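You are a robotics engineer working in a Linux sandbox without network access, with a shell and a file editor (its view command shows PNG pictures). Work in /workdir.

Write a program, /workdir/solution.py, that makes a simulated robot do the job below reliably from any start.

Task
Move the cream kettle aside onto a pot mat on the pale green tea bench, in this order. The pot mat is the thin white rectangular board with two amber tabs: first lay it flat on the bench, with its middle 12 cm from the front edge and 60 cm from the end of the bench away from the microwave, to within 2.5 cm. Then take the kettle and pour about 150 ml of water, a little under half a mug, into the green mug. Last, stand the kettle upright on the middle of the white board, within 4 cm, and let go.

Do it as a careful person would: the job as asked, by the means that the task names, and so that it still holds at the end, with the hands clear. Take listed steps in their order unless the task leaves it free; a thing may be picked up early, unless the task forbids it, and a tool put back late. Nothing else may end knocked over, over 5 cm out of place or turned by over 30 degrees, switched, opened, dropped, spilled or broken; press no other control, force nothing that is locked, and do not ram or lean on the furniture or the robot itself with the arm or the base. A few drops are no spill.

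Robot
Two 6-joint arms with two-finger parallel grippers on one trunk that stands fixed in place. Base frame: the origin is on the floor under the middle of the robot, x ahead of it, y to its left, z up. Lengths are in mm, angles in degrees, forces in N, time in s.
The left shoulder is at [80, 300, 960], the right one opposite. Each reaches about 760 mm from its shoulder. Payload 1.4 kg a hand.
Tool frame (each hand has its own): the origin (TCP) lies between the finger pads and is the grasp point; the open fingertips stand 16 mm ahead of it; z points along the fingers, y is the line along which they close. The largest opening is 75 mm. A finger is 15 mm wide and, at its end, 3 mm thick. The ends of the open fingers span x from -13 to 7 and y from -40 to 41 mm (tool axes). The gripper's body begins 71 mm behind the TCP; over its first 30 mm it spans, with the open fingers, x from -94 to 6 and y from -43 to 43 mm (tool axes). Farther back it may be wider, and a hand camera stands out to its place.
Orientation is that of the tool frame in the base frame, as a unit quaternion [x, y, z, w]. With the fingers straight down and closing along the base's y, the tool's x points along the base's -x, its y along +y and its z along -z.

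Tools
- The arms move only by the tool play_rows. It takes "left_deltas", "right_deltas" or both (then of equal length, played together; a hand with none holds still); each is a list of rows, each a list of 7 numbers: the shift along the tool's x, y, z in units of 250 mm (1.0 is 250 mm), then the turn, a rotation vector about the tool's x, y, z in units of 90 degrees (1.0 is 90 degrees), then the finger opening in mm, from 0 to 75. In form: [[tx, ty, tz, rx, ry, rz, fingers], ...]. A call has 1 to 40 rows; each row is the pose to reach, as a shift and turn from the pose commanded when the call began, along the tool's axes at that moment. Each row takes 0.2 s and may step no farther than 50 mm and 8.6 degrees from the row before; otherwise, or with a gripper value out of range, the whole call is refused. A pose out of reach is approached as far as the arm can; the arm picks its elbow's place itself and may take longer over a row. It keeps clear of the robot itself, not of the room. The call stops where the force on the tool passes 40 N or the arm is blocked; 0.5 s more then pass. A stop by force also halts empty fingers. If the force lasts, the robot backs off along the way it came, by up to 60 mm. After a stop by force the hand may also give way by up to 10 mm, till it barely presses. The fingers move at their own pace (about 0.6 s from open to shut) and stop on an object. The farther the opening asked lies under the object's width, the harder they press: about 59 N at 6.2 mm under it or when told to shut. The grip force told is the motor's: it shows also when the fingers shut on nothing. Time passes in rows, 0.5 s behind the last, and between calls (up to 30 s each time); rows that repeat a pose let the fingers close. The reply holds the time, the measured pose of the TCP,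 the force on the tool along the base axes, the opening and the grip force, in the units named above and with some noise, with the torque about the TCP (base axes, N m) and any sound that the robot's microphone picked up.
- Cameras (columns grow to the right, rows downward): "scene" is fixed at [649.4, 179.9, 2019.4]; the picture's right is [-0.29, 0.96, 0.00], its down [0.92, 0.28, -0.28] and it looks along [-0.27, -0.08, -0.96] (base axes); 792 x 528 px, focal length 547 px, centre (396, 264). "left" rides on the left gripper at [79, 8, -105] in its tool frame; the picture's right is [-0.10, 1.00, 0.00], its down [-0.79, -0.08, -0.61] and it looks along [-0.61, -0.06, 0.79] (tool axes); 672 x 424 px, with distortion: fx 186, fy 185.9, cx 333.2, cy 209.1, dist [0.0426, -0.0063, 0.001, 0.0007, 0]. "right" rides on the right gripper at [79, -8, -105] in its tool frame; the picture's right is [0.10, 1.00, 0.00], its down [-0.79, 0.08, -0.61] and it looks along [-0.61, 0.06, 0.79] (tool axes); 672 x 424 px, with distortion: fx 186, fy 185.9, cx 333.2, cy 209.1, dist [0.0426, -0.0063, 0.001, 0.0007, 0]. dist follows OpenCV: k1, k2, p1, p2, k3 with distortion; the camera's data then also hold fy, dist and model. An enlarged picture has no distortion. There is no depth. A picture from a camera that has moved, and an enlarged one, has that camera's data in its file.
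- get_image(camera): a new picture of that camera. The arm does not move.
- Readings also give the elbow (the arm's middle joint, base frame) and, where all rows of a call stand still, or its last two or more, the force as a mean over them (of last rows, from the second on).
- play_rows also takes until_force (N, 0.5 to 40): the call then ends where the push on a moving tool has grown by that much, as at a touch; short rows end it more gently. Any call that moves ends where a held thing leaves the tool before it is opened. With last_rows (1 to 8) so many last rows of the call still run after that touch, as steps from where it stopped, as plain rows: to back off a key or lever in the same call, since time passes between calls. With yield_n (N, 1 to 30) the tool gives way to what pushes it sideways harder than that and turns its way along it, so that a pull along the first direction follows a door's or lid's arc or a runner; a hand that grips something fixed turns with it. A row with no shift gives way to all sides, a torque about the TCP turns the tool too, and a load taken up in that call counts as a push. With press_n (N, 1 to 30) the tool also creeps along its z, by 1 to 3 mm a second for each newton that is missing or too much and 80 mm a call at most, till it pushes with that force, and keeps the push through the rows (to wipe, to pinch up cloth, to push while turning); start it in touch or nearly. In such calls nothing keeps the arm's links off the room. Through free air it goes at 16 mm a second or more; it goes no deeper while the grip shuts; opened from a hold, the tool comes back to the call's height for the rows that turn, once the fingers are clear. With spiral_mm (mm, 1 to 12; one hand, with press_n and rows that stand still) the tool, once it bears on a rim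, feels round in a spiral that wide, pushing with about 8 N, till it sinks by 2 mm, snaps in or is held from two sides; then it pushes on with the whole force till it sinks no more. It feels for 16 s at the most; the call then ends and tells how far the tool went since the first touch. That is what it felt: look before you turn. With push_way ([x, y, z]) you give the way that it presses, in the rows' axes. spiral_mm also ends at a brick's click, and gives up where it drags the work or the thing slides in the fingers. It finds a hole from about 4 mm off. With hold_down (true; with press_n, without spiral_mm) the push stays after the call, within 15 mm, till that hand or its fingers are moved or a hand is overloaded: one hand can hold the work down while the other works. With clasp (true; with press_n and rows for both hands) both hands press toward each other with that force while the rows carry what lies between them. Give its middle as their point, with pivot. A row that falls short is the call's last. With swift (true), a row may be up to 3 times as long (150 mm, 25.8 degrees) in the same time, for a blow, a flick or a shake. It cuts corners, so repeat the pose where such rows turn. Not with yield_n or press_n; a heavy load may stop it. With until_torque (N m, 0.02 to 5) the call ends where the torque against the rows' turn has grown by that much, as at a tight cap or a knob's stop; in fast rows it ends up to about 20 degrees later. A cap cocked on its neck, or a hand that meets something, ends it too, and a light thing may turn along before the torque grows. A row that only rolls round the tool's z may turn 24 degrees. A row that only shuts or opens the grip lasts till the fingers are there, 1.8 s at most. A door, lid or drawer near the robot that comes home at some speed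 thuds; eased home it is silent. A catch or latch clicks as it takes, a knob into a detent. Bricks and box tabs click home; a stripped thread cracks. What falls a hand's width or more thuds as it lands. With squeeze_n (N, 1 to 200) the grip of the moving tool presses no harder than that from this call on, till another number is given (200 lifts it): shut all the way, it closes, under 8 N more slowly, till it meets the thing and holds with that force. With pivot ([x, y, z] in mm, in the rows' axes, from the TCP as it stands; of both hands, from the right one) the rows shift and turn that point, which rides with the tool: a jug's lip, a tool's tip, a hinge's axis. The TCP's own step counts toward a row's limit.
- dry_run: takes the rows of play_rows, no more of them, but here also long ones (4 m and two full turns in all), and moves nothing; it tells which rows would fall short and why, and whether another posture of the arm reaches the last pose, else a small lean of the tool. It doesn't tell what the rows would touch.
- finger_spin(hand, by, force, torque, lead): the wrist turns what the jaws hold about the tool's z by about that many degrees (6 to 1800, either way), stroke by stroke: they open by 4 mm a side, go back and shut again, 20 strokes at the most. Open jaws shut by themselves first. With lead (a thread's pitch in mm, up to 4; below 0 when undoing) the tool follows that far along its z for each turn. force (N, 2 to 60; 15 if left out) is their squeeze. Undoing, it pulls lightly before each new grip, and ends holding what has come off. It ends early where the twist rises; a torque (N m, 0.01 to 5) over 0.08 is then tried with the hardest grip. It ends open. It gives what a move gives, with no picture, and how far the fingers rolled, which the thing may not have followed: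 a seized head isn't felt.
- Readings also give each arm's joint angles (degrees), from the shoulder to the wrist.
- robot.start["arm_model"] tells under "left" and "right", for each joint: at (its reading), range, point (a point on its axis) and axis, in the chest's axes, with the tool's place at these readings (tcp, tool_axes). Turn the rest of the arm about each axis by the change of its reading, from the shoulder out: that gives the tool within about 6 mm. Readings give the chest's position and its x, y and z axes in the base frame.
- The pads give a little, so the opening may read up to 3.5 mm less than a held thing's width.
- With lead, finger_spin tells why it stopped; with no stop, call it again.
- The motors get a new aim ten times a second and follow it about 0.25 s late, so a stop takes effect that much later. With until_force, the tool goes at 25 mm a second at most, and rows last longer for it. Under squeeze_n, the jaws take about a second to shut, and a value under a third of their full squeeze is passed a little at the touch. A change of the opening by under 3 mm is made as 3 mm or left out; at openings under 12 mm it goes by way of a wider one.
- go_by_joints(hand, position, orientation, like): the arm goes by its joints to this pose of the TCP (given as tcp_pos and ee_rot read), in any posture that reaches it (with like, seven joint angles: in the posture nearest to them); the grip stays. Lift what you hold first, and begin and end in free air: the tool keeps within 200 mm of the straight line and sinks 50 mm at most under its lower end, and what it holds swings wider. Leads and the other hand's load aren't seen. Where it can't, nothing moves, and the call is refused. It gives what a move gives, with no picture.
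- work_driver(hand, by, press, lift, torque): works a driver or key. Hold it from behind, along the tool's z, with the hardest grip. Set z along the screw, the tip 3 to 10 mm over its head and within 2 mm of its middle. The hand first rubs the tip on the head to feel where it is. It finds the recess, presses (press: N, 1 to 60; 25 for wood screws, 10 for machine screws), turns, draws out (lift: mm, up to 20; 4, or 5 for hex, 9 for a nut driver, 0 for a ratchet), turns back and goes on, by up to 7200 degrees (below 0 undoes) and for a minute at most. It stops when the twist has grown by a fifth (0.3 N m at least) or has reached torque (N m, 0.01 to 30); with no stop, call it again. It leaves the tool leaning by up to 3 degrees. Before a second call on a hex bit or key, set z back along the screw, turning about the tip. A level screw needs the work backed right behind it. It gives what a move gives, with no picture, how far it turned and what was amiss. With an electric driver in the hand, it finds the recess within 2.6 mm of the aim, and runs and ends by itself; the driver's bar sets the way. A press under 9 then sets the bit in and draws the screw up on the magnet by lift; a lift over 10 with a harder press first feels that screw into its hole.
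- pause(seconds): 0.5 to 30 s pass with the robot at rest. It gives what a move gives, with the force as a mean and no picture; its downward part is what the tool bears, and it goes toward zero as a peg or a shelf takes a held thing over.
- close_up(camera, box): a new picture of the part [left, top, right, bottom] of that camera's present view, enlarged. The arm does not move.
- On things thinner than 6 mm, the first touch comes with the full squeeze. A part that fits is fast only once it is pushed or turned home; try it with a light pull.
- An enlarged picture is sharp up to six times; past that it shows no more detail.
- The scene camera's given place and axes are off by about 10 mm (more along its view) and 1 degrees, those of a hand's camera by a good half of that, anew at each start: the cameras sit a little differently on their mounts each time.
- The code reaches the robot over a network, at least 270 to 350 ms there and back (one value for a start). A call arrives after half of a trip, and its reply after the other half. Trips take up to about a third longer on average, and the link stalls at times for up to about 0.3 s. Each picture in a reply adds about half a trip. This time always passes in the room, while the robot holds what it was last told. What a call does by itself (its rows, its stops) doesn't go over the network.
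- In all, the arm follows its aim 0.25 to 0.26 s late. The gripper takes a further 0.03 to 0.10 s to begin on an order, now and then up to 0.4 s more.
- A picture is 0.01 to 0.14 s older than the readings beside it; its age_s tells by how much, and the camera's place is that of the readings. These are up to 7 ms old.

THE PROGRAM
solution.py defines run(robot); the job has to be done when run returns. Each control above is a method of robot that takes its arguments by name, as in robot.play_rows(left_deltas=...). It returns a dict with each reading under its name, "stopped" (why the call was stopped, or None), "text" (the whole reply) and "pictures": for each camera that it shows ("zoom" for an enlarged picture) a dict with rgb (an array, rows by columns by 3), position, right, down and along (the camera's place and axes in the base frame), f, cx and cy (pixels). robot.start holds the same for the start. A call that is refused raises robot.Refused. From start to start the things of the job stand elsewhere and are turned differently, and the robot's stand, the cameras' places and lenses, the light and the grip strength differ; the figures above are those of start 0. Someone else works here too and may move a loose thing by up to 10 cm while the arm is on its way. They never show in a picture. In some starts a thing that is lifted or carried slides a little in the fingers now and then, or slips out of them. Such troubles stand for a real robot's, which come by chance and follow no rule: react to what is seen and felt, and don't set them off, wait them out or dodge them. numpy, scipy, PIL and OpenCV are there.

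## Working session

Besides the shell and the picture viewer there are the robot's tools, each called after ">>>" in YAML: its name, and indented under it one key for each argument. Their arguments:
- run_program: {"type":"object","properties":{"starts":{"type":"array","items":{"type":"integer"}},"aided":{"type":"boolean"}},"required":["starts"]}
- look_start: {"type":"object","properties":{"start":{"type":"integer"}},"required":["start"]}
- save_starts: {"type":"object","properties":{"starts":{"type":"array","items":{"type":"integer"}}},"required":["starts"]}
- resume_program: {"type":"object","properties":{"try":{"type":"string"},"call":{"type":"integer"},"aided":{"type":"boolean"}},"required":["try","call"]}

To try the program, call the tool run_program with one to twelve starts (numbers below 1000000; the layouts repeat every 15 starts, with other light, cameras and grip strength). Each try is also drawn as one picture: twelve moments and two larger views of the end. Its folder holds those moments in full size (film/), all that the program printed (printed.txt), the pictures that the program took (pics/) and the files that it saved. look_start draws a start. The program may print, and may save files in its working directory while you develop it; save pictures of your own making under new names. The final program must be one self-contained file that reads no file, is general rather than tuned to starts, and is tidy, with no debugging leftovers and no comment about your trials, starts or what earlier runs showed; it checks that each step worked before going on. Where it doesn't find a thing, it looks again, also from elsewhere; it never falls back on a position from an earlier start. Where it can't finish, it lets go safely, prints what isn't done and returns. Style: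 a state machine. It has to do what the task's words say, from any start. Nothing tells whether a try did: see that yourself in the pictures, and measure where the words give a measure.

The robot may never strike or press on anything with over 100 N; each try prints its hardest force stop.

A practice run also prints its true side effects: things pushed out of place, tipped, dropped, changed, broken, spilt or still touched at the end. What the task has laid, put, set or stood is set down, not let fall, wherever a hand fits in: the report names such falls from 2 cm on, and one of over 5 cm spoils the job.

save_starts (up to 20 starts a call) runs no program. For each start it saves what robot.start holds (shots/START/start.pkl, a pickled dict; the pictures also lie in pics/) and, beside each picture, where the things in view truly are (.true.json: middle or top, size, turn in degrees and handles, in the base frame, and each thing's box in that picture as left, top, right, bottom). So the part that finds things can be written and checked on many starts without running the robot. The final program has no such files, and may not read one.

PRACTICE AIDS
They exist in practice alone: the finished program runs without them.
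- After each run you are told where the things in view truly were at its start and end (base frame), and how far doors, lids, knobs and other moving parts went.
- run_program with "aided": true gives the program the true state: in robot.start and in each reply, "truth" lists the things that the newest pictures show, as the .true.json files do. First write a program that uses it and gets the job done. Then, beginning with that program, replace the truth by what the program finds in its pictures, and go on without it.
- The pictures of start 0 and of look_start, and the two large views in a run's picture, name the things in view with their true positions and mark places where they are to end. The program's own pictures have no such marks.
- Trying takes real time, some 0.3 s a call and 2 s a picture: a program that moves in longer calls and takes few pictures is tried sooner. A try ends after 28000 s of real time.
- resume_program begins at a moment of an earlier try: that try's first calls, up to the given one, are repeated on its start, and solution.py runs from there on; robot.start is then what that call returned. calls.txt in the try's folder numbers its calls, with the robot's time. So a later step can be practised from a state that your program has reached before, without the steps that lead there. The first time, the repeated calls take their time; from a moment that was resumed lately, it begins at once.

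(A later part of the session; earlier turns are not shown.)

View /workdir/tmp/a.png

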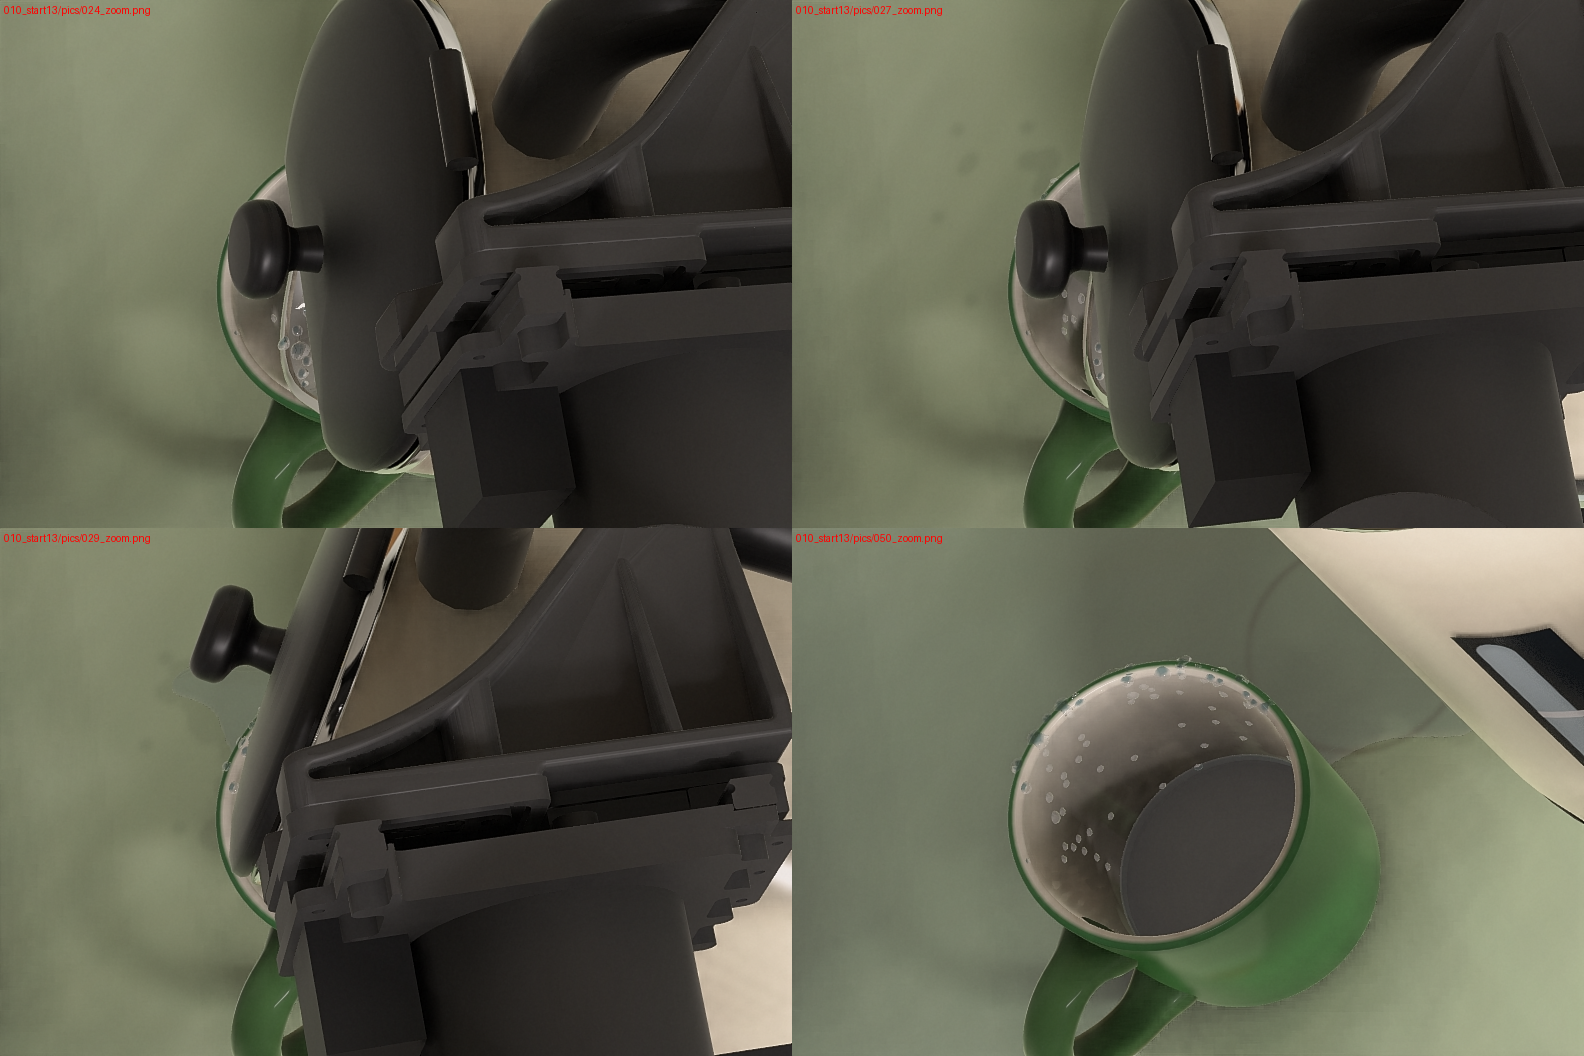

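```bash
cd /workdir; ls; ls runs; cat lib.py; echo ------; cat solution.py
```

```text
__pycache__
lib.py
mont.py
pics
runs
shots
solution.py
start0
tmp
002_start13
003_start13
004_start13
005_start13
006_start13
007_start13
008_start13
009_start13
010_start13
import numpy as np, cv2
from scipy.spatial.transform import Rotation as Rot, Slerp
from scipy.optimize import least_squares
def unit(v):
    v=np.asarray(v,float); return v/np.linalg.norm(v)
def rot(axis,deg): return Rot.from_rotvec(unit(axis)*np.radians(deg)).as_matrix()
X,Y,Z=np.eye(3)
def toolR(az,pitch,roll=0):
    """tool z at azimuth az, pitched down by pitch; tool x down"""
    R0=np.array([[0,0,1],[0,1,0],[-1,0,0.]])  # columns x=down,y=+Y,z=+X
    return rot(Z,az)@rot(Y,pitch)@R0@rot(Z,roll)
class Kin:
    def __init__(s,start,side):
        m=start['arm_model'][side]; idx=[0,1,3,4,5,6]
        c=np.array(start['chest position'])
        s.at=np.array(m['at'])[idx]; s.rng=np.array(m['range'])[idx]; s.rng[2,0]=18
        s.pt=np.array(m['point'])[idx]+c; s.ax=np.array([unit(m['axis'][i]) for i in idx])
        s.tcp=np.array(m['tcp'])+c; s.R=np.array(m['tool_axes']).T
    def fk(s,q,pts=False):
        R=np.eye(3); t=np.zeros(3); P=[]
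        for i in range(6):
            P.append(R@s.pt[i]+t)
            Ri=rot(s.ax[i],q[i]-s.at[i]); t=R@(s.pt[i]-Ri@s.pt[i])+t; R=R@Ri
        if pts: return R@s.tcp+t,R@s.R,np.array(P)
        return R@s.tcp+t,R@s.R
    def ik(s,p,R,q0=None):
        def f(q):
            a,B=s.fk(q); return np.r_[a-p,200*Rot.from_matrix(B@R.T).as_rotvec()]
        q0=s.at if q0 is None else q0
        r=least_squares(f,np.clip(q0,s.rng[:,0]+.1,s.rng[:,1]-.1),bounds=(s.rng[:,0],s.rng[:,1]),max_nfev=60)
        return r.x,np.linalg.norm(r.fun)

np.set_printoptions(precision=1,suppress=True,linewidth=200)
def proj(c,p):
    d=np.array(p)-c['position']; z=d@c['along']
    return c['cx']+c['f']*(d@c['right'])/z, c['cy']+c['f']*(d@c['down'])/z, z
class Arm:
    def __init__(s,robot,side,state=None):
        s.robot=robot; s.side=side; s.last=robot.start; s.sync(); s.grip=75
    def meas(s,r=None):
        r=r or s.last
        return np.array(r[s.side+'_tcp_pos']),Rot.from_quat(r[s.side+'_ee_rot']).as_matrix()
    def sync(s): s.p,s.R=s.meas()
    def show(s,tag=''):
        r=s.last; p,R=s.meas(); k=s.side
        print(f"[{tag}] t={r['time_s']} p={p} dp={p-s.p} dR={np.degrees(Rot.from_matrix(R@s.R.T).as_rotvec())} F={r[k+'_force']} M={r[k+'_moment']} gap={r[k+'_finger_gap']} gf={r[k+'_grip_force']} q={r[k+'_joint angles']} stop={r['stopped']}", 'SND '+r['text'] if 'sound' in r['text'] or 'hear' in r['text'] else '')
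    def play(s,poses,**kw):
        for i in range(0,len(poses),40):
            ch=poses[i:i+40]
            rows=[list(map(float,np.r_[s.R.T@(p-s.p)/250,np.degrees(Rot.from_matrix(s.R.T@R).as_rotvec())/90,g])) for p,R,g in ch]
            s.last=s.robot.play_rows(**{s.side+'_deltas':rows},**kw)
            s.p,s.R,s.grip=ch[-1]
            if s.last['stopped']: s.sync(); break
        return s.last
    def path(s,ways,step=25,turn=5,hold=0,grip=None):
        g=s.grip if grip is None else grip
        out=[];p0,R0=s.p,s.R
        for p,R in ways:
            p=p0 if p is None else np.array(p,float); R=R0 if R is None else R
            rv=Rot.from_matrix(R@R0.T).as_rotvec()
            n=max(1,int(np.ceil(max(np.linalg.norm(p-p0)/step,np.degrees(np.linalg.norm(rv))/turn))))
            for i in range(1,n+1): out.append((p0+(p-p0)*i/n,Rot.from_rotvec(rv*i/n).as_matrix()@R0,g))
            p0,R0=p,R
        return out+[out[-1]]*hold
    def go(s,ways,step=25,turn=5,hold=0,grip=None,**kw):
        return s.play(s.path(ways,step,turn,hold,grip),**kw)
    def joints(s,p,R):
        s.last=s.robot.go_by_joints(hand=s.side,position=list(map(float,p)),orientation=list(map(float,Rot.from_matrix(R).as_quat())))
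        s.p,s.R=np.array(p,float),R
def things(r):
    return {o['name']:o for o in r.get('truth',[])}
def zoom(robot,cam,p,half,name='scene'):
    u,v,z=proj(cam,p); h=half*cam['f']/z; H,W=cam['rgb'].shape[:2]
    return robot.close_up(camera=name,box=[int(max(0,u-1.5*h)),int(max(0,v-h)),int(min(W,u+1.5*h)),int(min(H,v+h))])

def rod(a,t):
    K=np.array([[0,-a[2],a[1]],[a[2],0,-a[0]],[-a[1],a[0],0]])
    return np.eye(3)+np.sin(t)*K+(1-np.cos(t))*K@K
def rvec(R): return cv2.Rodrigues(R)[0].ravel()
KP=np.array([80,80,80,10,10,10.])
class JArm(Arm):
    def __init__(s,robot,side):
        super().__init__(robot,side); s.k=Kin(robot.start,side)
        s.q=s.qm(); s.qc=s.q.copy(); s.dp,s.dR=s.p,s.R; s.W=0; s.com=np.array([30,125,0.]); s.bias=np.zeros(6)
    def qm(s): return np.delete(np.array(s.last[s.side+'_joint angles']),2)
    def fkj(s,q):
        k=s.k;R=np.eye(3); t=np.zeros(3); P=[];A=[]
        for i in range(6):
            P.append(R@k.pt[i]+t); A.append(R@k.ax[i])
            Ri=rod(k.ax[i],np.radians(q[i]-k.at[i])); t=R@(k.pt[i]-Ri@k.pt[i])+t; R=R@Ri
        return R@k.tcp+t,R@k.R,np.array(P),np.array(A)
    def ik(s,p,R,q):
        q=q.copy()
        for it in range(30):
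            a,B,P,A=s.fkj(q); e=np.r_[p-a,200*rvec(R@B.T)]
            if np.linalg.norm(e)<.05: break
            J=np.c_[np.cross(A,a-P),200*A].T
            d=np.degrees(np.linalg.solve(J.T@J+25*np.eye(6),J.T@e))
            q=np.clip(q+d*min(1,15/np.abs(d).max()),s.k.rng[:,0]+1,s.k.rng[:,1]-1)
        return q,np.linalg.norm(e)
    def tau(s,q,W):
        a,B,P,A=s.fkj(q); c=a+B@s.com
        return np.cross(A,c-P)@np.array([0,0,-W])/1000
    def move(s,ways,step=25,turn=5,hold=0,grip=None,W=None,**kw):
        sp,sR=s.p,s.R; s.p,s.R=s.dp,s.dR
        path=s.path(ways,step,turn,hold,grip); s.p,s.R=sp,sR
        W0=s.W; W1=W0 if W is None else W; n=len(path)-hold; out=[]
        for i,(p,R,g) in enumerate(path):
            s.q,e=s.ik(p,R,s.q)
            if e>8: raise RuntimeError(f'IK miss {e} {p} {s.q}')
            w=W0+(W1-W0)*min(1,(i+1)/n)
            s.qc=s.q-np.degrees(s.tau(s.q,w)/KP)+s.bias
            a,B,_,_=s.fkj(s.qc); out.append((a,Rot.from_matrix(B).as_matrix(),g))
        s.W=W1; s.dp,s.dR=p,R
        rows=[];a0,B0=s.p,s.R
        for a,B,g in out:
            rv=rvec(B@B0.T); m=max(1,int(np.ceil(max(np.linalg.norm(a-a0)/48,np.degrees(np.linalg.norm(rv))/8.2))))
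            for i in range(1,m+1): rows.append((a0+(a-a0)*i/m,cv2.Rodrigues(rv*i/m)[0]@B0,g))
            a0,B0=a,B
        r=s.play(rows,**kw)
        if 'reach' in r['text']: print('REACH',[l for l in r['text'].split('\n') if 'reach' in l])
        return r
    def show(s,tag=''):
        r=s.last; p,R=s.meas(); k=s.side; q=s.qm()
        a,B,P,A=s.fkj(q); tau=np.cross(A,a-P)@np.array(r[k+'_force'])/1000+A@np.array(r[k+'_moment'])
        extra=[l for l in r['text'].split('\n') if not l.startswith(('left_','right_','chest','time_s','left joints','right joints'))]
        print(f"[{tag}] t={r['time_s']} p={p} err={p-s.dp} dR={np.degrees(rvec(R@s.dR.T))} F={r[k+'_force']} M={r[k+'_moment']} gap={r[k+'_finger_gap']} gf={r[k+'_grip_force']}\n      q={q} |p-pc|={np.linalg.norm(p-s.p):.0f} q-qc={q-s.qc} tau={np.round(tau,2).tolist()} tau1N={np.round(s.tau(q,1),3).tolist()} {extra}")

def kt(r):
    T=things(r); k=T.get('kettle'); 
    if k: print('      kettle',k['centre'],'yaw',k['yaw'],'tilt',k['tilt'],'h',k['handles'][0],'lid',T.get('kettle lid',{}).get('centre'),T.get('kettle lid',{}).get('axis'),T.get('kettle lid',{}).get('now'),{a:b for a,b in k.items() if a not in('name','centre','size','yaw','tilt','handles','foot_top_z')})
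------
import sys; sys.path.insert(0,'/workdir')
from lib import *
def run(robot):
    s=robot.start; T=things(s); cam=s['pictures']['scene']
    L=JArm(robot,'left')
    h0=np.array(T['kettle']['handles'][0]); K0=h0+[0,125,-113]
    m=T['mug']; a=np.radians(m['yaw']); mug=np.array(m['centre'])-19*np.array([np.cos(a),np.sin(a),0]); mug[2]=995
    h=h0+[3,8,10]
    R=toolR(0,5,-4)
    L.move([((330,260,1080),toolR(-10,65)),((420,120,1130),toolR(-20,30)),(h-110*R[:,2]+[0,0,10],R)],grip=65,hold=2); L.show('pre')
    L.move([(h,None)],step=10,hold=2); L.show('in')
    L.move([(None,None)],grip=0,hold=5); L.show('shut')
    g,Rg=L.meas(); g=g-K0
    def tool(K,Rk): return K+Rk@g,Rk@Rg
    L.com=Rg.T@(np.array([0,-5,60])-g)
    r=L.move([(L.dp+[0,0,5],None)],step=1,hold=0,W=10); L.show(f'lift')
    # one call: up and in
    import types
    P=[]; play=L.play; L.play=lambda rows,**k:(P.extend(rows),setattr(L,'p',rows[-1][0]),setattr(L,'R',rows[-1][1]),{'text':''})[-1]
    p0,R0=L.p,L.R
    L.move([tool(K0+[-5,0,20],np.eye(3))],step=6,W=13)
    L.move([tool(K0+[-20,0,60],np.eye(3))],step=10)
    L.move([tool(np.array([470,mug[1]-150,980]),np.eye(3))],step=15,hold=2)
    L.p,L.R=p0,R0; L.play=play; print(len(P))
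    L.play(P); L.show('carried')
    r=robot.get_image(camera='scene'); kt(r)
    if L.last['stopped']: return
    L.W=14
    sp=np.array([0,78,194.])
    def pose(th,d=12):
        Rk=rot(X,-th); z=max(1035,930+190*np.cos(np.radians(th)))
        S=np.array([mug[0],mug[1]+10-d,z+8]); return tool(S-Rk@sp,Rk)
    def info(r):
        T=things(r); print('   ',T.get('mug'),[o for o in r['truth'] if 'water' in o['name']]); kt(r)
    L.move([pose(t,d) for t,d in ((10,60),(20,45),(30,30),(40,20),(45,12))],step=12,turn=3,hold=2); L.show('45')
    info(zoom(robot,cam,mug,130))
    for th in range(48,90,3):
        L.move([pose(th)],step=12,turn=1,hold=5); L.show(th)
        info(zoom(robot,cam,mug,70))
    L.move([pose(t,d) for t,d in ((70,12),(45,12),(30,30),(10,60),(0,70))],step=12,turn=4,hold=2); L.show('0')
    info(zoom(robot,cam,mug,70))
```

```bash
cd /workdir; cat tmp/sag.py; nproc; free -g; cat runs/010_start13/printed.txt | head -80
```

```text
import sys; sys.path.insert(0,'/workdir')
from lib import *
import pickle
class Rb: pass
rb=Rb(); rb.start=pickle.load(open('shots/13/start.pkl','rb'))
L=JArm(rb,'left')
Rg=toolR(0,5,-4); g=np.array([0,-124,125.])
L.com=Rg.T@(np.array([0,5,55])-g)
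sp=np.array([0,78,194.])
for mug in ((447,234),(474,459),(401,304),(478,182),(435,381),(410,287),(494,305),(445,179)):
    print('mug',mug)
    for psi in (-90,-75,-60,-45,-30,0,20,35,50):
        out=[]; q=np.array([0,0,110,0,90+psi*.7,30.])
        for th in (0,20,40,55,65,75):
            Rk=rot(Z,psi)@rot(X,-th); z=max(1030,925+190*np.cos(np.radians(th)))
            S=np.array([*mug,z])-rot(Z,psi)@Y*max(10,60-th*1.2); K=S-Rk@sp
            p,R=K+Rk@g,Rk@Rg
            q,e=L.ik(p,R,q); q,e=L.ik(p,R,q)
            qc=q-np.degrees(L.tau(q,14)/KP)
            d=np.linalg.norm(L.fkj(qc)[0]-p)
            out.append(f'{d:4.0f}' if e<2 else '   x')
            if th==65: q65=q
        print('  ',psi,' '.join(out),q65.round())
2
               total        used        free      shared  buff/cache   available
Mem:               3           0           3           0           0           3
Swap:              0           0           0
[pre] t=5.8 p=[ 581.1    3.9 1059.3] err=[-0.3  2.9  0.7] dR=[-0.1  0.5 -0.3] F=[-4.2, 3.9, -0.4] M=[-0.01, 0.09, -0.06] gap=65.0 gf=0.2
      q=[ 39.1  28.5  90.  -21.5 128.6   8.6] |p-pc|=3 q-qc=[-0.4 -0.6  0.4  0.8 -0.7  0.5] tau=[-0.73, -0.28, 1.0, 0.54, 0.54, -0.17] tau1N=[0.0, 0.491, 0.365, 0.122, -0.023, 0.119] []
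[in] t=9.5 p=[ 688.3   -0.1 1046. ] err=[-2.7 -1.1  7. ] dR=[-0.9 -0.6 -0.1] F=[-6.2, 4.0, -1.3] M=[-0.05, -0.03, 0.03] gap=65.0 gf=0.0
      q=[ 32.4  51.4  55.9 -12.1 122.1   7.7] |p-pc|=8 q-qc=[ 0.2 -1.1  1.  -0.6 -0.   0.6] tau=[-0.68, 0.19, 1.13, 0.69, 0.64, -0.13] tau1N=[0.0, 0.604, 0.397, 0.145, -0.017, 0.118] []
[shut] t=12.0 p=[ 688.2   -0.7 1046.9] err=[-2.8 -1.7  7.9] dR=[-0.3 -0.5 -0.4] F=[-4.6, 1.9, 0.1] M=[0.09, 0.05, 0.07] gap=22.8 gf=58.1
      q=[ 32.4  51.5  55.4 -11.5 121.8   7.1] |p-pc|=9 q-qc=[ 0.2 -1.   0.5 -0.  -0.3 -0. ] tau=[0.12, -0.4, 0.43, 0.38, 0.36, -0.17] tau1N=[0.0, 0.604, 0.398, 0.146, -0.017, 0.119] []
[lift] t=13.8 p=[ 688.6    1.1 1051.3] err=[-2.4  0.1  7.3] dR=[ 0.8 -0.6 -0.3] F=[-4.6, 2.2, -9.6] M=[-0.91, 0.04, 0.07] gap=22.8 gf=57.6
      q=[ 32.4  51.3  54.8 -11.  122.    6. ] |p-pc|=100 q-qc=[ 0.2  3.3  3.7  8.  -1.2  5.2] tau=[-0.08, 5.52, 4.38, 1.91, 0.27, 0.79] tau1N=[0.0, 0.609, 0.403, 0.151, -0.016, 0.112] []
26
[carried] t=19.9 p=[ 472.6  -49.8 1105.4] err=[ 2.4 -1.7 -5.5] dR=[2.  0.6 0.1] F=[4.3, -6.1, -10.2] M=[-1.22, 0.1, 0.0] gap=23.1 gf=58.1
      q=[ 54.2  18.9  92.7 -12.8 143.7   9.5] |p-pc|=81 q-qc=[ 0.   5.   2.1  6.9 -1.8  7.2] tau=[1.01, 5.3, 2.57, 0.27, -1.29, 1.47] tau1N=[0.0, 0.41, 0.325, 0.075, -0.03, 0.114] []
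      kettle [473.0, 35.0, 1067.0] yaw -90.0 tilt 1 h [472.0, -58.0, 1083.0] lid [473.0, 65.0, 1168.0] [1.0, -0.01, 0.0] -0.0 {}
[45] t=26.0 p=[ 457.7   33.1 1124.7] err=[ -2.9  -1.8 -42.1] dR=[ 6.6  5.8 -0.3] F=[-2.0, 0.9, -4.9] M=[-0.18, -0.06, 0.02] gap=22.8 gf=58.0
      q=[ 43.4  -2.6 112.2  -7.7 129.6  50.8] |p-pc|=0 q-qc=[ 0.5  6.1  5.3 21.7 -0.3 -1.2] tau=[0.15, 1.71, 2.31, 1.03, -0.03, -0.0] tau1N=[0.0, 0.412, 0.424, 0.173, -0.021, 0.014] ['stops so far: 1', 'stopped in row 20 (left hand): the arm was blocked; the commanded pose is now the measured one']
    {'name': 'mug', 'centre': [447.0, 234.0, 947.0], 'size': [116.0, 78.0, 95.0], 'yaw': 135.0, 'tilt': 0, 'foot_top_z': [900.0, 995.0], 'handles': [[409.0, 271.0, 955.0]]} []
      kettle [450.0, 74.0, 1042.0] yaw -87.0 tilt 39 h [455.0, 11.0, 1113.0] lid [456.0, 160.0, 1102.0] [1.0, -0.01, -0.07] -0.0 {}
[48] t=30.3 p=[ 456.    51.9 1127.5] err=[ -4.6  11.8 -41.6] dR=[6.8 4.6 1.6] F=[1.1, -0.9, -6.8] M=[0.59, 0.64, 0.1] gap=22.4 gf=58.8
      q=[ 42.   -5.6 116.1 -10.5 130.1  52.3] |p-pc|=0 q-qc=[-0.   4.2  8.3 19.8  1.3 -3.2] tau=[-0.02, 4.1, 3.9, 2.24, -0.1, -0.74] tau1N=[0.0, 0.406, 0.432, 0.181, -0.018, 0.007] ['stops so far: 2', 'stopped in row 12 (left hand): the arm was blocked; the commanded pose is now the measured one']
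    {'name': 'mug', 'centre': [447.0, 234.0, 947.0], 'size': [116.0, 78.0, 95.0], 'yaw': 135.0, 'tilt': 0, 'foot_top_z': [900.0, 995.0], 'handles': [[409.0, 271.0, 955.0]]} []
      kettle [448.0, 90.0, 1043.0] yaw -86.0 tilt 42 h [453.0, 30.0, 1116.0] lid [450.0, 178.0, 1100.0] [1.0, 0.02, -0.06] -0.0 {}
[51] t=34.7 p=[ 453.2   65.5 1140.8] err=[ -7.4  19.8 -29.9] dR=[5.1 3.  2.8] F=[-2.0, -0.2, -12.6] M=[-0.44, -0.13, 0.03] gap=22.8 gf=57.9
      q=[ 40.7  -8.6 118.3 -12.3 129.8  55.1] |p-pc|=0 q-qc=[-0.3  2.3  9.3 19.1  2.2 -3.8] tau=[0.52, 4.8, 5.66, 2.46, -0.24, 0.01] tau1N=[0.0, 0.407, 0.446, 0.195, -0.012, -0.006] ['stops so far: 3', 'stopped in row 12 (left hand): the arm was blocked; the commanded pose is now the measured one']
    {'name': 'mug', 'centre': [447.0, 234.0, 947.0], 'size': [116.0, 78.0, 95.0], 'yaw': 135.0, 'tilt': 0, 'foot_top_z': [900.0, 995.0], 'handles': [[409.0, 271.0, 955.0]]} []
      kettle [444.0, 94.0, 1043.0] yaw -84.0 tilt 45 h [451.0, 38.0, 1120.0] lid [446.0, 185.0, 1095.0] [1.0, 0.03, -0.07] -0.0 {}
[54] t=39.1 p=[ 455.    70.8 1158. ] err=[ -5.6  18.9 -13.7] dR=[3.8 1.5 2.9] F=[0.8, -1.6, -11.0] M=[-0.31, -0.18, 0.0] gap=22.8 gf=58.4
      q=[ 39.5  -9.9 117.9 -13.  128.6  57.9] |p-pc|=0 q-qc=[-0.4  2.1  7.6 19.5  2.3 -4.4] tau=[0.45, 4.72, 4.8, 2.06, -0.32, -0.05] tau1N=[0.0, 0.416, 0.461, 0.21, -0.007, -0.018] ['stops so far: 4', 'stopped in row 12 (left hand): the arm was blocked; the commanded pose is now the measured one']
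    {'name': 'mug', 'centre': [447.0, 235.0, 947.0], 'size': [116.0, 78.0, 95.0], 'yaw': 136.0, 'tilt': 0, 'foot_top_z': [900.0, 995.0], 'handles': [[409.0, 273.0, 955.0]]} []
      kettle [445.0, 91.0, 1045.0] yaw -84.0 tilt 49 h [452.0, 41.0, 1125.0] lid [447.0, 186.0, 1090.0] [1.0, 0.02, -0.08] -0.0 {}
[57] t=43.7 p=[ 454.7   80.5 1141.2] err=[ -5.9  22.  -32.4] dR=[4.6 3.4 3.1] F=[-1.2, -4.1, -8.7] M=[0.33, -0.26, 0.13] gap=22.8 gf=58.6
      q=[ 37.9 -10.9 121.1 -13.  127.1  61.3] |p-pc|=0 q-qc=[-0.9  2.2  9.7 20.4  2.2 -4.4] tau=[1.75, 3.99, 4.02, 1.88, -0.62, -0.54] tau1N=[0.0, 0.411, 0.461, 0.211, -0.009, -0.024] ['stops so far: 5', 'stopped in row 13 (left hand): the arm was blocked; the commanded pose is now the measured one']
    {'name': 'mug', 'centre': [448.0, 240.0, 947.0], 'size': [116.0, 78.0, 95.0], 'yaw': 137.0, 'tilt': 0, 'foot_top_z': [900.0, 995.0], 'handles': [[409.0, 276.0, 955.0]]} []
      kettle [443.0, 95.0, 1044.0] yaw -83.0 tilt 53 h [451.0, 50.0, 1127.0] lid [445.0, 192.0, 1083.0] [1.0, 0.02, -0.08] -0.0 {}
[60] t=48.0 p=[ 449.4   91.9 1178.3] err=[-11.2  26.3  -3.5] dR=[ 2.  -1.1  3.7] F=[0.2, -1.1, -11.0] M=[-0.1, -0.24, 0.02] gap=22.8 gf=57.5
      q=[ 36.9 -14.5 121.1 -15.3 126.6  63. ] |p-pc|=0 q-qc=[-0.6 -0.1  9.9 17.6  3.1 -6.2] tau=[0.37, 4.51, 5.02, 2.26, -0.17, -0.31] tau1N=[0.0, 0.418, 0.484, 0.232, -0.002, -0.038] ['stops so far: 6', 'stopped in row 12 (left hand): the arm was blocked; the commanded pose is now the measured one']
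    {'name': 'mug', 'centre': [448.0, 240.0, 947.0], 'size': [116.0, 78.0, 95.0], 'yaw': 137.0, 'tilt': 0, 'foot_top_z': [900.0, 995.0], 'handles': [[409.0, 276.0, 955.0]]} []
      kettle [438.0, 101.0, 1058.0] yaw -82.0 tilt 55 h [447.0, 60.0, 1143.0] lid [444.0, 200.0, 1092.0] [0.99, -0.02, -0.12] -0.0 {}
[63] t=52.4 p=[ 455.8   99.5 1164.3] err=[ -4.8  26.5 -25.3] dR=[3.4 2.6 3.8] F=[0.4, -1.4, -11.1] M=[-0.04, -0.32, -0.01] gap=22.8 gf=58.1
      q=[ 34.6 -14.  120.7 -11.3 124.3  67.1] |p-pc|=0 q-qc=[-1.6  1.6  9.7 21.1  2.2 -5.5] tau=[0.48, 4.6, 5.02, 2.24, -0.27, -0.37] tau1N=[0.0, 0.417, 0.481, 0.229, -0.005, -0.043] ['stops so far: 7', 'stopped in row 12 (left hand): the arm was blocked; the commanded pose is now the measured one']
    {'name': 'mug', 'centre': [448.0, 240.0, 947.0], 'size': [116.0, 78.0, 95.0], 'yaw': 137.0, 'tilt': 0, 'foot_top_z': [900.0, 995.0], 'handles': [[409.0, 276.0, 955.0]]} []
      kettle [440.0, 103.0, 1058.0] yaw -78.0 tilt 59 h [451.0, 67.0, 1145.0] lid [447.0, 203.0, 1086.0] [0.99, -0.02, -0.14] -0.0 {}
[66] t=57.0 p=[ 451.6  110.6 1195.4] err=[-9.  29.7 -1.6] dR=[ 0.4 -1.3  3.8] F=[0.4, -2.3, -11.4] M=[0.04, -0.62, 0.0] gap=22.8 gf=57.8
      q=[ 33.1 -16.9 120.9 -13.7 122.6  69.9] |p-pc|=0 q-qc=[-1.6 -0.2 10.  18.2  2.1 -6.1] tau=[0.82, 4.57, 5.04, 2.17, -0.37, -0.48] tau1N=[0.0, 0.424, 0.501, 0.249, -0.0, -0.058] ['stops so far: 8', 'stopped in row 13 (left hand): the arm was blocked; the commanded pose is now the measured one']
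    {'name': 'mug', 'centre': [448.0, 240.0, 947.0], 'size': [116.0, 78.0, 95.0], 'yaw': 137.0, 'tilt': 0, 'foot_top_z': [900.0, 995.0], 'handles': [[409.0, 276.0, 955.0]]} []
      kettle [425.0, 109.0, 1090.0] yaw -85.0 tilt 67 h [436.0, 77.0, 1179.0] lid [470.0, 202.0, 1105.0] [0.89, -0.38, -0.24] -0.0 {}
[69] t=61.1 p=[ 451.9  114.3 1223.7] err=[-8.7 25.1 19.7] dR=[-1.3 -3.7  3.2] F=[0.6, -2.2, -9.6] M=[0.05, -0.68, -0.03] gap=22.8 gf=58.3
      q=[ 31.8 -17.5 118.4 -13.8 120.6  73.1] |p-pc|=0 q-qc=[-1.4  0.4  7.5 17.7  1.7 -6.3] tau=[0.78, 3.84, 4.18, 1.74, -0.36, -0.45] tau1N=[0.0, 0.435, 0.514, 0.262, 0.001, -0.071] ['stops so far: 9', 'stopped in row 11 (left hand): the arm was blocked; the commanded pose is now the measured one']
    {'name': 'mug', 'centre': [448.0, 240.0, 947.0], 'size': [116.0, 78.0, 95.0], 'yaw': 137.0, 'tilt': 0, 'foot_top_z': [900.0, 995.0], 'handles': [[409.0, 276.0, 955.0]]} []
      kettle [426.0, 108.0, 1111.0] yaw -87.0 tilt 70 h [435.0, 81.0, 1201.0] lid [477.0, 198.0, 1120.0] [0.86, -0.46, -0.23] -0.0 {}
[72] t=65.5 p=[ 452.1  116.9 1228.3] err=[-8.5 19.1 17.7] dR=[-2.1 -4.3  2.5] F=[0.6, -1.7, -10.2] M=[0.21, -0.69, -0.03] gap=22.8 gf=57.8
      q=[ 30.6 -18.  119.2 -15.  118.7  76.4] |p-pc|=0 q-qc=[-1.   1.   8.3 16.1  1.5 -6.5] tau=[0.59, 4.08, 4.56, 1.97, -0.29, -0.66] tau1N=[0.0, 0.439, 0.521, 0.269, 0.001, -0.079] ['stops so far: 10', 'stopped in row 12 (left hand): the arm was blocked; the commanded pose is now the measured one']
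    {'name': 'mug', 'centre': [448.0, 240.0, 947.0], 'size': [116.0, 78.0, 95.0], 'yaw': 137.0, 'tilt': 0, 'foot_top_z': [900.0, 995.0], 'handles': [[409.0, 276.0, 955.0]]} []
      kettle [426.0, 106.0, 1106.0] yaw -86.0 tilt 72 h [437.0, 83.0, 1197.0] lid [480.0, 196.0, 1110.0] [0.85, -0.49, -0.22] -0.0 {}
[75] t=69.9 p=[ 458.   129.5 1204.7] err=[ -2.6  22.8 -12. ] dR=[-0.6  0.2  2.8] F=[0.3, -2.7, -10.4] M=[0.25, -0.73, -0.09] gap=22.8 gf=58.4
      q=[ 27.7 -18.3 120.8 -11.5 116.1  80.4] |p-pc|=0 q-qc=[-2.2  1.7  9.8 19.2  0.7 -5.9] tau=[1.11, 4.12, 4.6, 1.97, -0.52, -0.7] tau1N=[0.0, 0.432, 0.515, 0.262, 0.0, -0.084] ['stops so far: 11', 'stopped in row 12 (left hand): the arm was blocked; the commanded pose is now the measured one']
    {'name': 'mug', 'centre': [448.0, 240.0, 947.0], 'size': [116.0, 78.0, 95.0], 'yaw': 137.0, 'tilt': 0, 'foot_top_z': [900.0, 995.0], 'handles': [[409.0, 276.0, 955.0]]} []
      kettle [426.0, 114.0, 1105.0] yaw -81.0 tilt 76 h [439.0, 97.0, 1198.0] lid [479.0, 204.0, 1103.0] [0.84, -0.5, -0.21] -0.0 {}
[78] t=74.2 p=[ 441.8  143.3 1250.8] err=[-18.8  27.4  28.5] dR=[-5.1 -6.7  2.6] F=[0.3, -1.5, -9.8] M=[0.14, -0.87, -0.05] gap=22.8 gf=58.1
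      q=[ 26.3 -22.7 121.5 -16.  114.5  84.1] |p-pc|=0 q-qc=[-1.8 -1.7 10.3 14.4  0.9 -5.6] tau=[0.58, 3.39, 4.16, 1.68, -0.31, -0.58] tau1N=[0.0, 0.432, 0.534, 0.282, -0.002, -0.099] ['stops so far: 12', 'stopped in row 12 (left hand): the arm was blocked; the commanded pose is now the measured one']
    {'name': 'mug', 'centre': [448.0, 240.0, 947.0], 'size': [116.0, 78.0, 95.0], 'yaw': 137.0, 'tilt': 0, 'foot_top_z': [900.0, 995.0], 'handles': [[409.0, 276.0, 955.0]]} []
      kettle [408.0, 129.0, 1143.0] yaw -86.0 tilt 79 h [421.0, 113.0, 1236.0] lid [478.0, 207.0, 1136.0] [0.72, -0.66, -0.21] -0.0 {}
[81] t=78.6 p=[ 444.9  145.8 1270.3] err=[-15.7  20.3  42.9] dR=[-5.5 -7.5  1.4] F=[0.5, -1.2, -9.6] M=[0.28, -0.81, -0.08] gap=22.8 gf=57.9
      q=[ 24.7 -21.9 118.1 -14.2 111.7  87.4] |p-pc|=0 q-qc=[-1.6  0.1  6.7 16.  -0.  -5.7] tau=[0.46, 3.46, 4.17, 1.74, -0.3, -0.73] tau1N=[0.0, 0.436, 0.535, 0.284, -0.004, -0.106] ['stops so far: 13', 'stopped in row 12 (left hand): the arm was blocked; the commanded pose is now the measured one']
    {'name': 'mug', 'centre': [448.0, 240.0, 947.0], 'size': [116.0, 78.0, 95.0], 'yaw': 137.0, 'tilt': 0, 'foot_top_z': [900.0, 995.0], 'handles': [[409.0, 276.0, 955.0]]} []
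      kettle [413.0, 127.0, 1159.0] yaw -87.0 tilt 81 h [425.0, 115.0, 1252.0] lid [484.0, 202.0, 1147.0] [0.71, -0.69, -0.17] -0.0 {}
[84] t=83.0 p=[ 451.3  151.7 1267.9] err=[-9.3 16.5 35.9] dR=[-5.9 -7.6  1.1] F=[-0.4, 0.2, -10.2] M=[0.31, -0.86, -0.07] gap=22.8 gf=58.2
      q=[ 22.6 -21.2 119.2 -16.3 109.3  90.8] |p-pc|=0 q-qc=[-1.7  1.7  7.5 13.7 -0.5 -5.7] tau=[0.05, 3.25, 4.34, 1.79, -0.13, -0.78] tau1N=[0.0, 0.44, 0.536, 0.285, -0.007, -0.112] ['stops so far: 14', 'stopped in row 12 (left hand): the arm was blocked; the commanded pose is now the measured one']
    {'name': 'mug', 'centre': [448.0, 240.0, 947.0], 'size': [116.0, 78.0, 95.0], 'yaw': 137.0, 'tilt': 0, 'foot_top_z': [900.0, 995.0], 'handles': [[409.0, 276.0, 955.0]]} []
      kettle [420.0, 128.0, 1157.0] yaw -87.0 tilt 83 h [432.0, 121.0, 1251.0] lid [492.0, 202.0, 1141.0] [0.7, -0.7, -0.14] -0.0 {}
[87] t=87.2 p=[ 448.9  160.  1263.6] err=[-11.7  14.7  27.5] dR=[-5.3 -6.   1.1] F=[1.2, -1.9, -9.9] M=[0.27, -0.86, -0.12] gap=22.8 gf=58.0
      q=[ 21.  -22.6 120.1 -14.4 107.8  94. ] |p-pc|=0 q-qc=[-1.3  1.1  8.  15.4  0.  -5.9] tau=[0.69, 3.73, 4.3, 1.76, -0.42, -0.75] tau1N=[0.0, 0.432, 0.534, 0.283, -0.007, -0.117] ['stops so far: 15', 'stopped in row 11 (left hand): the arm was blocked; the commanded pose is now the measured one']
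    {'name': 'mug', 'centre': [448.0, 240.0, 947.0], 'size': [116.0, 78.0, 95.0], 'yaw': 137.0, 'tilt': 0, 'foot_top_z': [900.0, 995.0], 'handles': [[409.0, 276.0, 955.0]]} []
      kettle [413.0, 134.0, 1169.0] yaw -91.0 tilt 85 h [424.0, 132.0, 1263.0] lid [487.0, 206.0, 1151.0] [0.68, -0.72, -0.09] -0.0 {}
[0] t=94.7 p=[ 466.2  -32.4 1236.9] err=[  5.6   3.7 172. ] dR=[-10.8 -18.5   5.7] F=[-2.4, 4.6, -13.0] M=[-0.9, 0.09, 0.01] gap=22.8 gf=58.1
      q=[ 55.3  16.3  89.1 -42.1 148.9  -7.2] |p-pc|=97 q-qc=[  1.    3.5 -13.4 -10.9   3.2  -8.9] tau=[-1.08, 4.19, 4.53, 1.21, 1.84, 0.5] tau1N=[0.0, 0.412, 0.337, 0.085, 0.096, 0.082] ['stops so far: 15']
    {'name': 'mug', 'centre': [448.0, 240.0, 947.0], 'size': [116.0, 78.0, 95.0], 'yaw': 137.0, 'tilt': 0, 'foot_top_z': [900.0, 995.0], 'handles': [[409.0, 276.0, 955.0]]} []
      kettle [464.0, 42.0, 1172.0] yaw -93.0 tilt 15 h [461.0, -45.0, 1209.0] lid [477.0, 92.0, 1262.0] [0.99, -0.07, -0.1] -0.0 {}
```

View /workdir/start0/pics/000_scene.png

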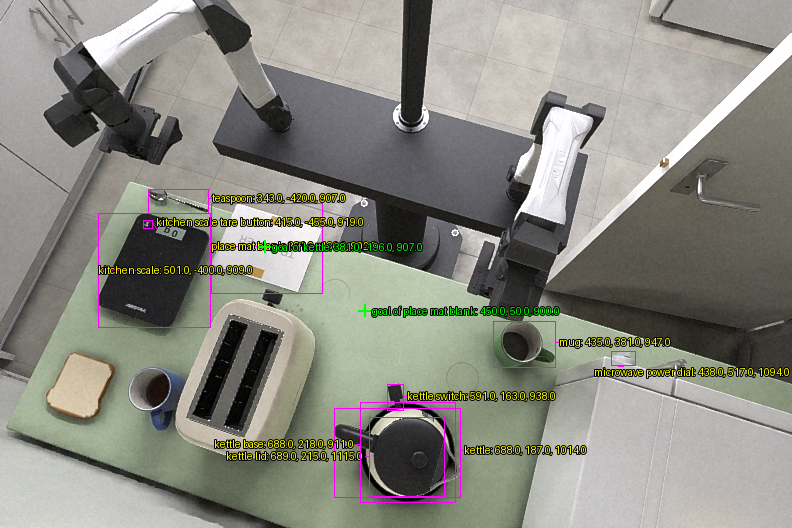

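```bash
cd /workdir; python3 -c "
import pickle,json
s=pickle.load(open('shots/0/start.pkl','rb'))
print(json.dumps(s['arm_model']['left']))
print(json.dumps(s['arm_model']['right']))
"; cat shots/0/pics/*scene.true.json; cat mont.py
```

```text
{"at": [0.24, 4.84, 0.0, 87.52, 87.51, 90.46, -0.28], "range": [[-148.0, 173.0], [-88.0, 118.0], [0.0, 0.0], [2.0, 175.0], [-88.0, 88.0], [2.0, 178.0], [-118.0, 118.0]], "point": [[60.0, 300.0, -40.9], [80.0, 299.9, 0.0], [80.0, 299.9, 0.0], [102.3, 299.8, 263.1], [349.5, 298.8, 312.9], [389.2, 298.6, 239.0], [349.8, 299.1, 203.6]], "axis": [[0.0, 0.0, -1.0], [0.0042, 1.0, 0.0], [0.0, 0.0, 0.0], [0.0042, 1.0, 0.0], [0.0042, 1.0, 0.0], [1.0, -0.0042, 0.0024], [-0.0024, -0.0081, 1.0]], "slides": [false, false, false, false, false, false, false], "tcp": [306.1, 300.5, 72.5], "tool_axes": [[-1.0, 0.0091, -0.0023], [0.0091, 0.9999, 0.0081], [0.0024, 0.0081, -1.0]]}
{"at": [-36.13, 1.3, 0.0, 90.68, 86.62, 89.91, -35.89], "range": [[-148.0, 173.0], [-88.0, 118.0], [0.0, 0.0], [2.0, 175.0], [-88.0, 88.0], [2.0, 178.0], [-118.0, 118.0]], "point": [[60.0, -300.0, -40.9], [76.2, -311.8, 0.0], [76.2, -311.8, 0.0], [81.0, -315.3, 263.9], [280.4, -460.9, 315.4], [313.8, -485.3, 242.4], [282.6, -462.4, 206.2]], "axis": [[0.0, 0.0, 1.0], [0.5896, 0.8077, 0.0], [0.0, 0.0, 0.0], [0.5896, 0.8077, 0.0], [0.5896, 0.8077, 0.0], [-0.8075, 0.5894, -0.0245], [0.0207, -0.0132, -0.9997]], "slides": [false, false, false, false, false, false, false], "tcp": [241.4, -464.0, 74.3], "tool_axes": [[-0.9998, 0.0039, -0.0208], [0.0042, 0.9999, -0.0131], [0.0207, -0.0132, -0.9997]]}
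{"time_s": 0.0, "things": [{"name": "place mat blank", "centre": [381.0, -196.0, 902.0], "size": [200.0, 150.0, 4.0], "yaw": -90.0, "tilt": 0, "foot_top_z": [900.0, 904.0], "box": [211, 203, 322, 293]}, {"name": "tea bench", "top": [608.0, 200.0, 900.0], "size": [1460.0, 520.0], "yaw": -90.0}, {"name": "kettle", "centre": [688.0, 187.0, 1014.0], "size": [219.0, 156.0, 196.0], "yaw": -90.0, "tilt": 0, "foot_top_z": [916.0, 1112.0], "handles": [[688.0, 93.0, 1029.0]], "box": [334, 408, 460, 497]}, {"name": "mug", "centre": [435.0, 381.0, 947.0], "size": [116.0, 78.0, 95.0], "yaw": 84.0, "tilt": 0, "foot_top_z": [900.0, 995.0], "handles": [[440.0, 434.0, 955.0]], "box": [493, 321, 555, 367]}, {"name": "teaspoon", "centre": [343.0, -420.0, 907.0], "size": [140.0, 29.0, 14.0], "yaw": -90.0, "tilt": 0, "foot_top_z": [900.0, 914.0], "handles": [[343.0, -401.0, 907.0]], "box": [148, 189, 208, 213]}, {"name": "kitchen scale tare button", "centre": [415.0, -455.0, 919.0], "handles": [[415.0, -455.0, 921.0]], "moves": "slides", "axis": [0.0, 0.0, -1.0], "now": -0.0, "shut_open": [0.0, 2.0], "box": [143, 220, 152, 228]}, {"name": "microwave timer dial", "centre": [438.0, 517.0, 997.0], "handles": [[438.0, 517.0, 997.0]], "moves": "turns", "axis": [1.0, 0.0, 0.0], "pivot": [452.0, 517.0, 997.0], "now": 0.0, "shut_open": [0.0, 300.0]}, {"name": "microwave power dial", "centre": [438.0, 517.0, 1094.0], "handles": [[438.0, 517.0, 1094.0]], "moves": "turns", "axis": [1.0, 0.0, 0.0], "pivot": [452.0, 517.0, 1094.0], "now": 180.0, "shut_open": [0.0, 180.0], "box": [611, 351, 635, 365]}, {"name": "kitchen scale", "centre": [501.0, -400.0, 909.0], "size": [170.0, 220.0, 18.0], "yaw": -90.0, "tilt": 0, "foot_top_z": [900.0, 918.0], "box": [98, 213, 210, 327]}, {"name": "kettle switch", "centre":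 [591.0, 163.0, 938.0], "handles": [[587.0, 160.0, 942.0]], "moves": "turns", "axis": [0.5, -0.87, 0.0], "pivot": [625.0, 182.0, 938.0], "now": 0.0, "shut_open": [0.0, 14.0], "box": [387, 384, 403, 410]}, {"name": "tea bench first drawer", "centre": [511.0, 530.0, 797.0], "handles": [[316.0, 530.0, 815.0]], "moves": "slides", "axis": [-1.0, 0.0, 0.0], "now": 0.0, "shut_open": [0.0, 320.0]}, {"name": "kettle lid", "centre": [689.0, 215.0, 1115.0], "handles": [[688.0, 231.0, 1138.0]], "moves": "turns", "axis": [1.0, 0.0, 0.0], "pivot": [688.0, 156.0, 1115.0], "now": -0.0, "shut_open": [0.0, 82.0], "box": [369, 417, 444, 496]}, {"name": "kettle base", "centre": [688.0, 218.0, 911.0], "size": [179.0, 179.0, 23.0], "yaw": -90.0, "tilt": 0, "foot_top_z": [900.0, 923.0], "box": [360, 402, 455, 502]}, {"name": "toaster browning dial", "centre": [513.0, -130.0, 938.0], "handles": [[512.0, -130.0, 938.0]], "moves": "turns", "axis": [1.0, 0.0, 0.0], "pivot": [518.0, -130.0, 938.0], "now": 100.0, "shut_open": [0.0, 250.0]}, {"name": "toaster cancel button", "centre": [516.0, -70.0, 938.0], "handles": [[514.0, -70.0, 938.0]], "moves": "slides", "axis": [1.0, 0.0, 0.0], "now": -0.0, "shut_open": [0.0, 2.0]}]}import sys
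from PIL import Image, ImageDraw
out=sys.argv[1]; cols=int(sys.argv[2]); fs=sys.argv[3:]
ims=[Image.open(f).convert('RGB') for f in fs]
w=max(i.width for i in ims); h=max(i.height for i in ims)
rows=(len(ims)+cols-1)//cols
sc=min(1,1600/(w*cols))
M=Image.new('RGB',(w*cols,h*rows))
for k,(i,f) in enumerate(zip(ims,fs)):
    ImageDraw.Draw(i).text((4,4),'/'.join(f.split('/')[-3:]),fill=(255,0,0))
    M.paste(i,((k%cols)*w,(k//cols)*h))
if sc<1: M=M.resize((int(M.width*sc),int(M.height*sc)),Image.LANCZOS)
M.save(out)
```

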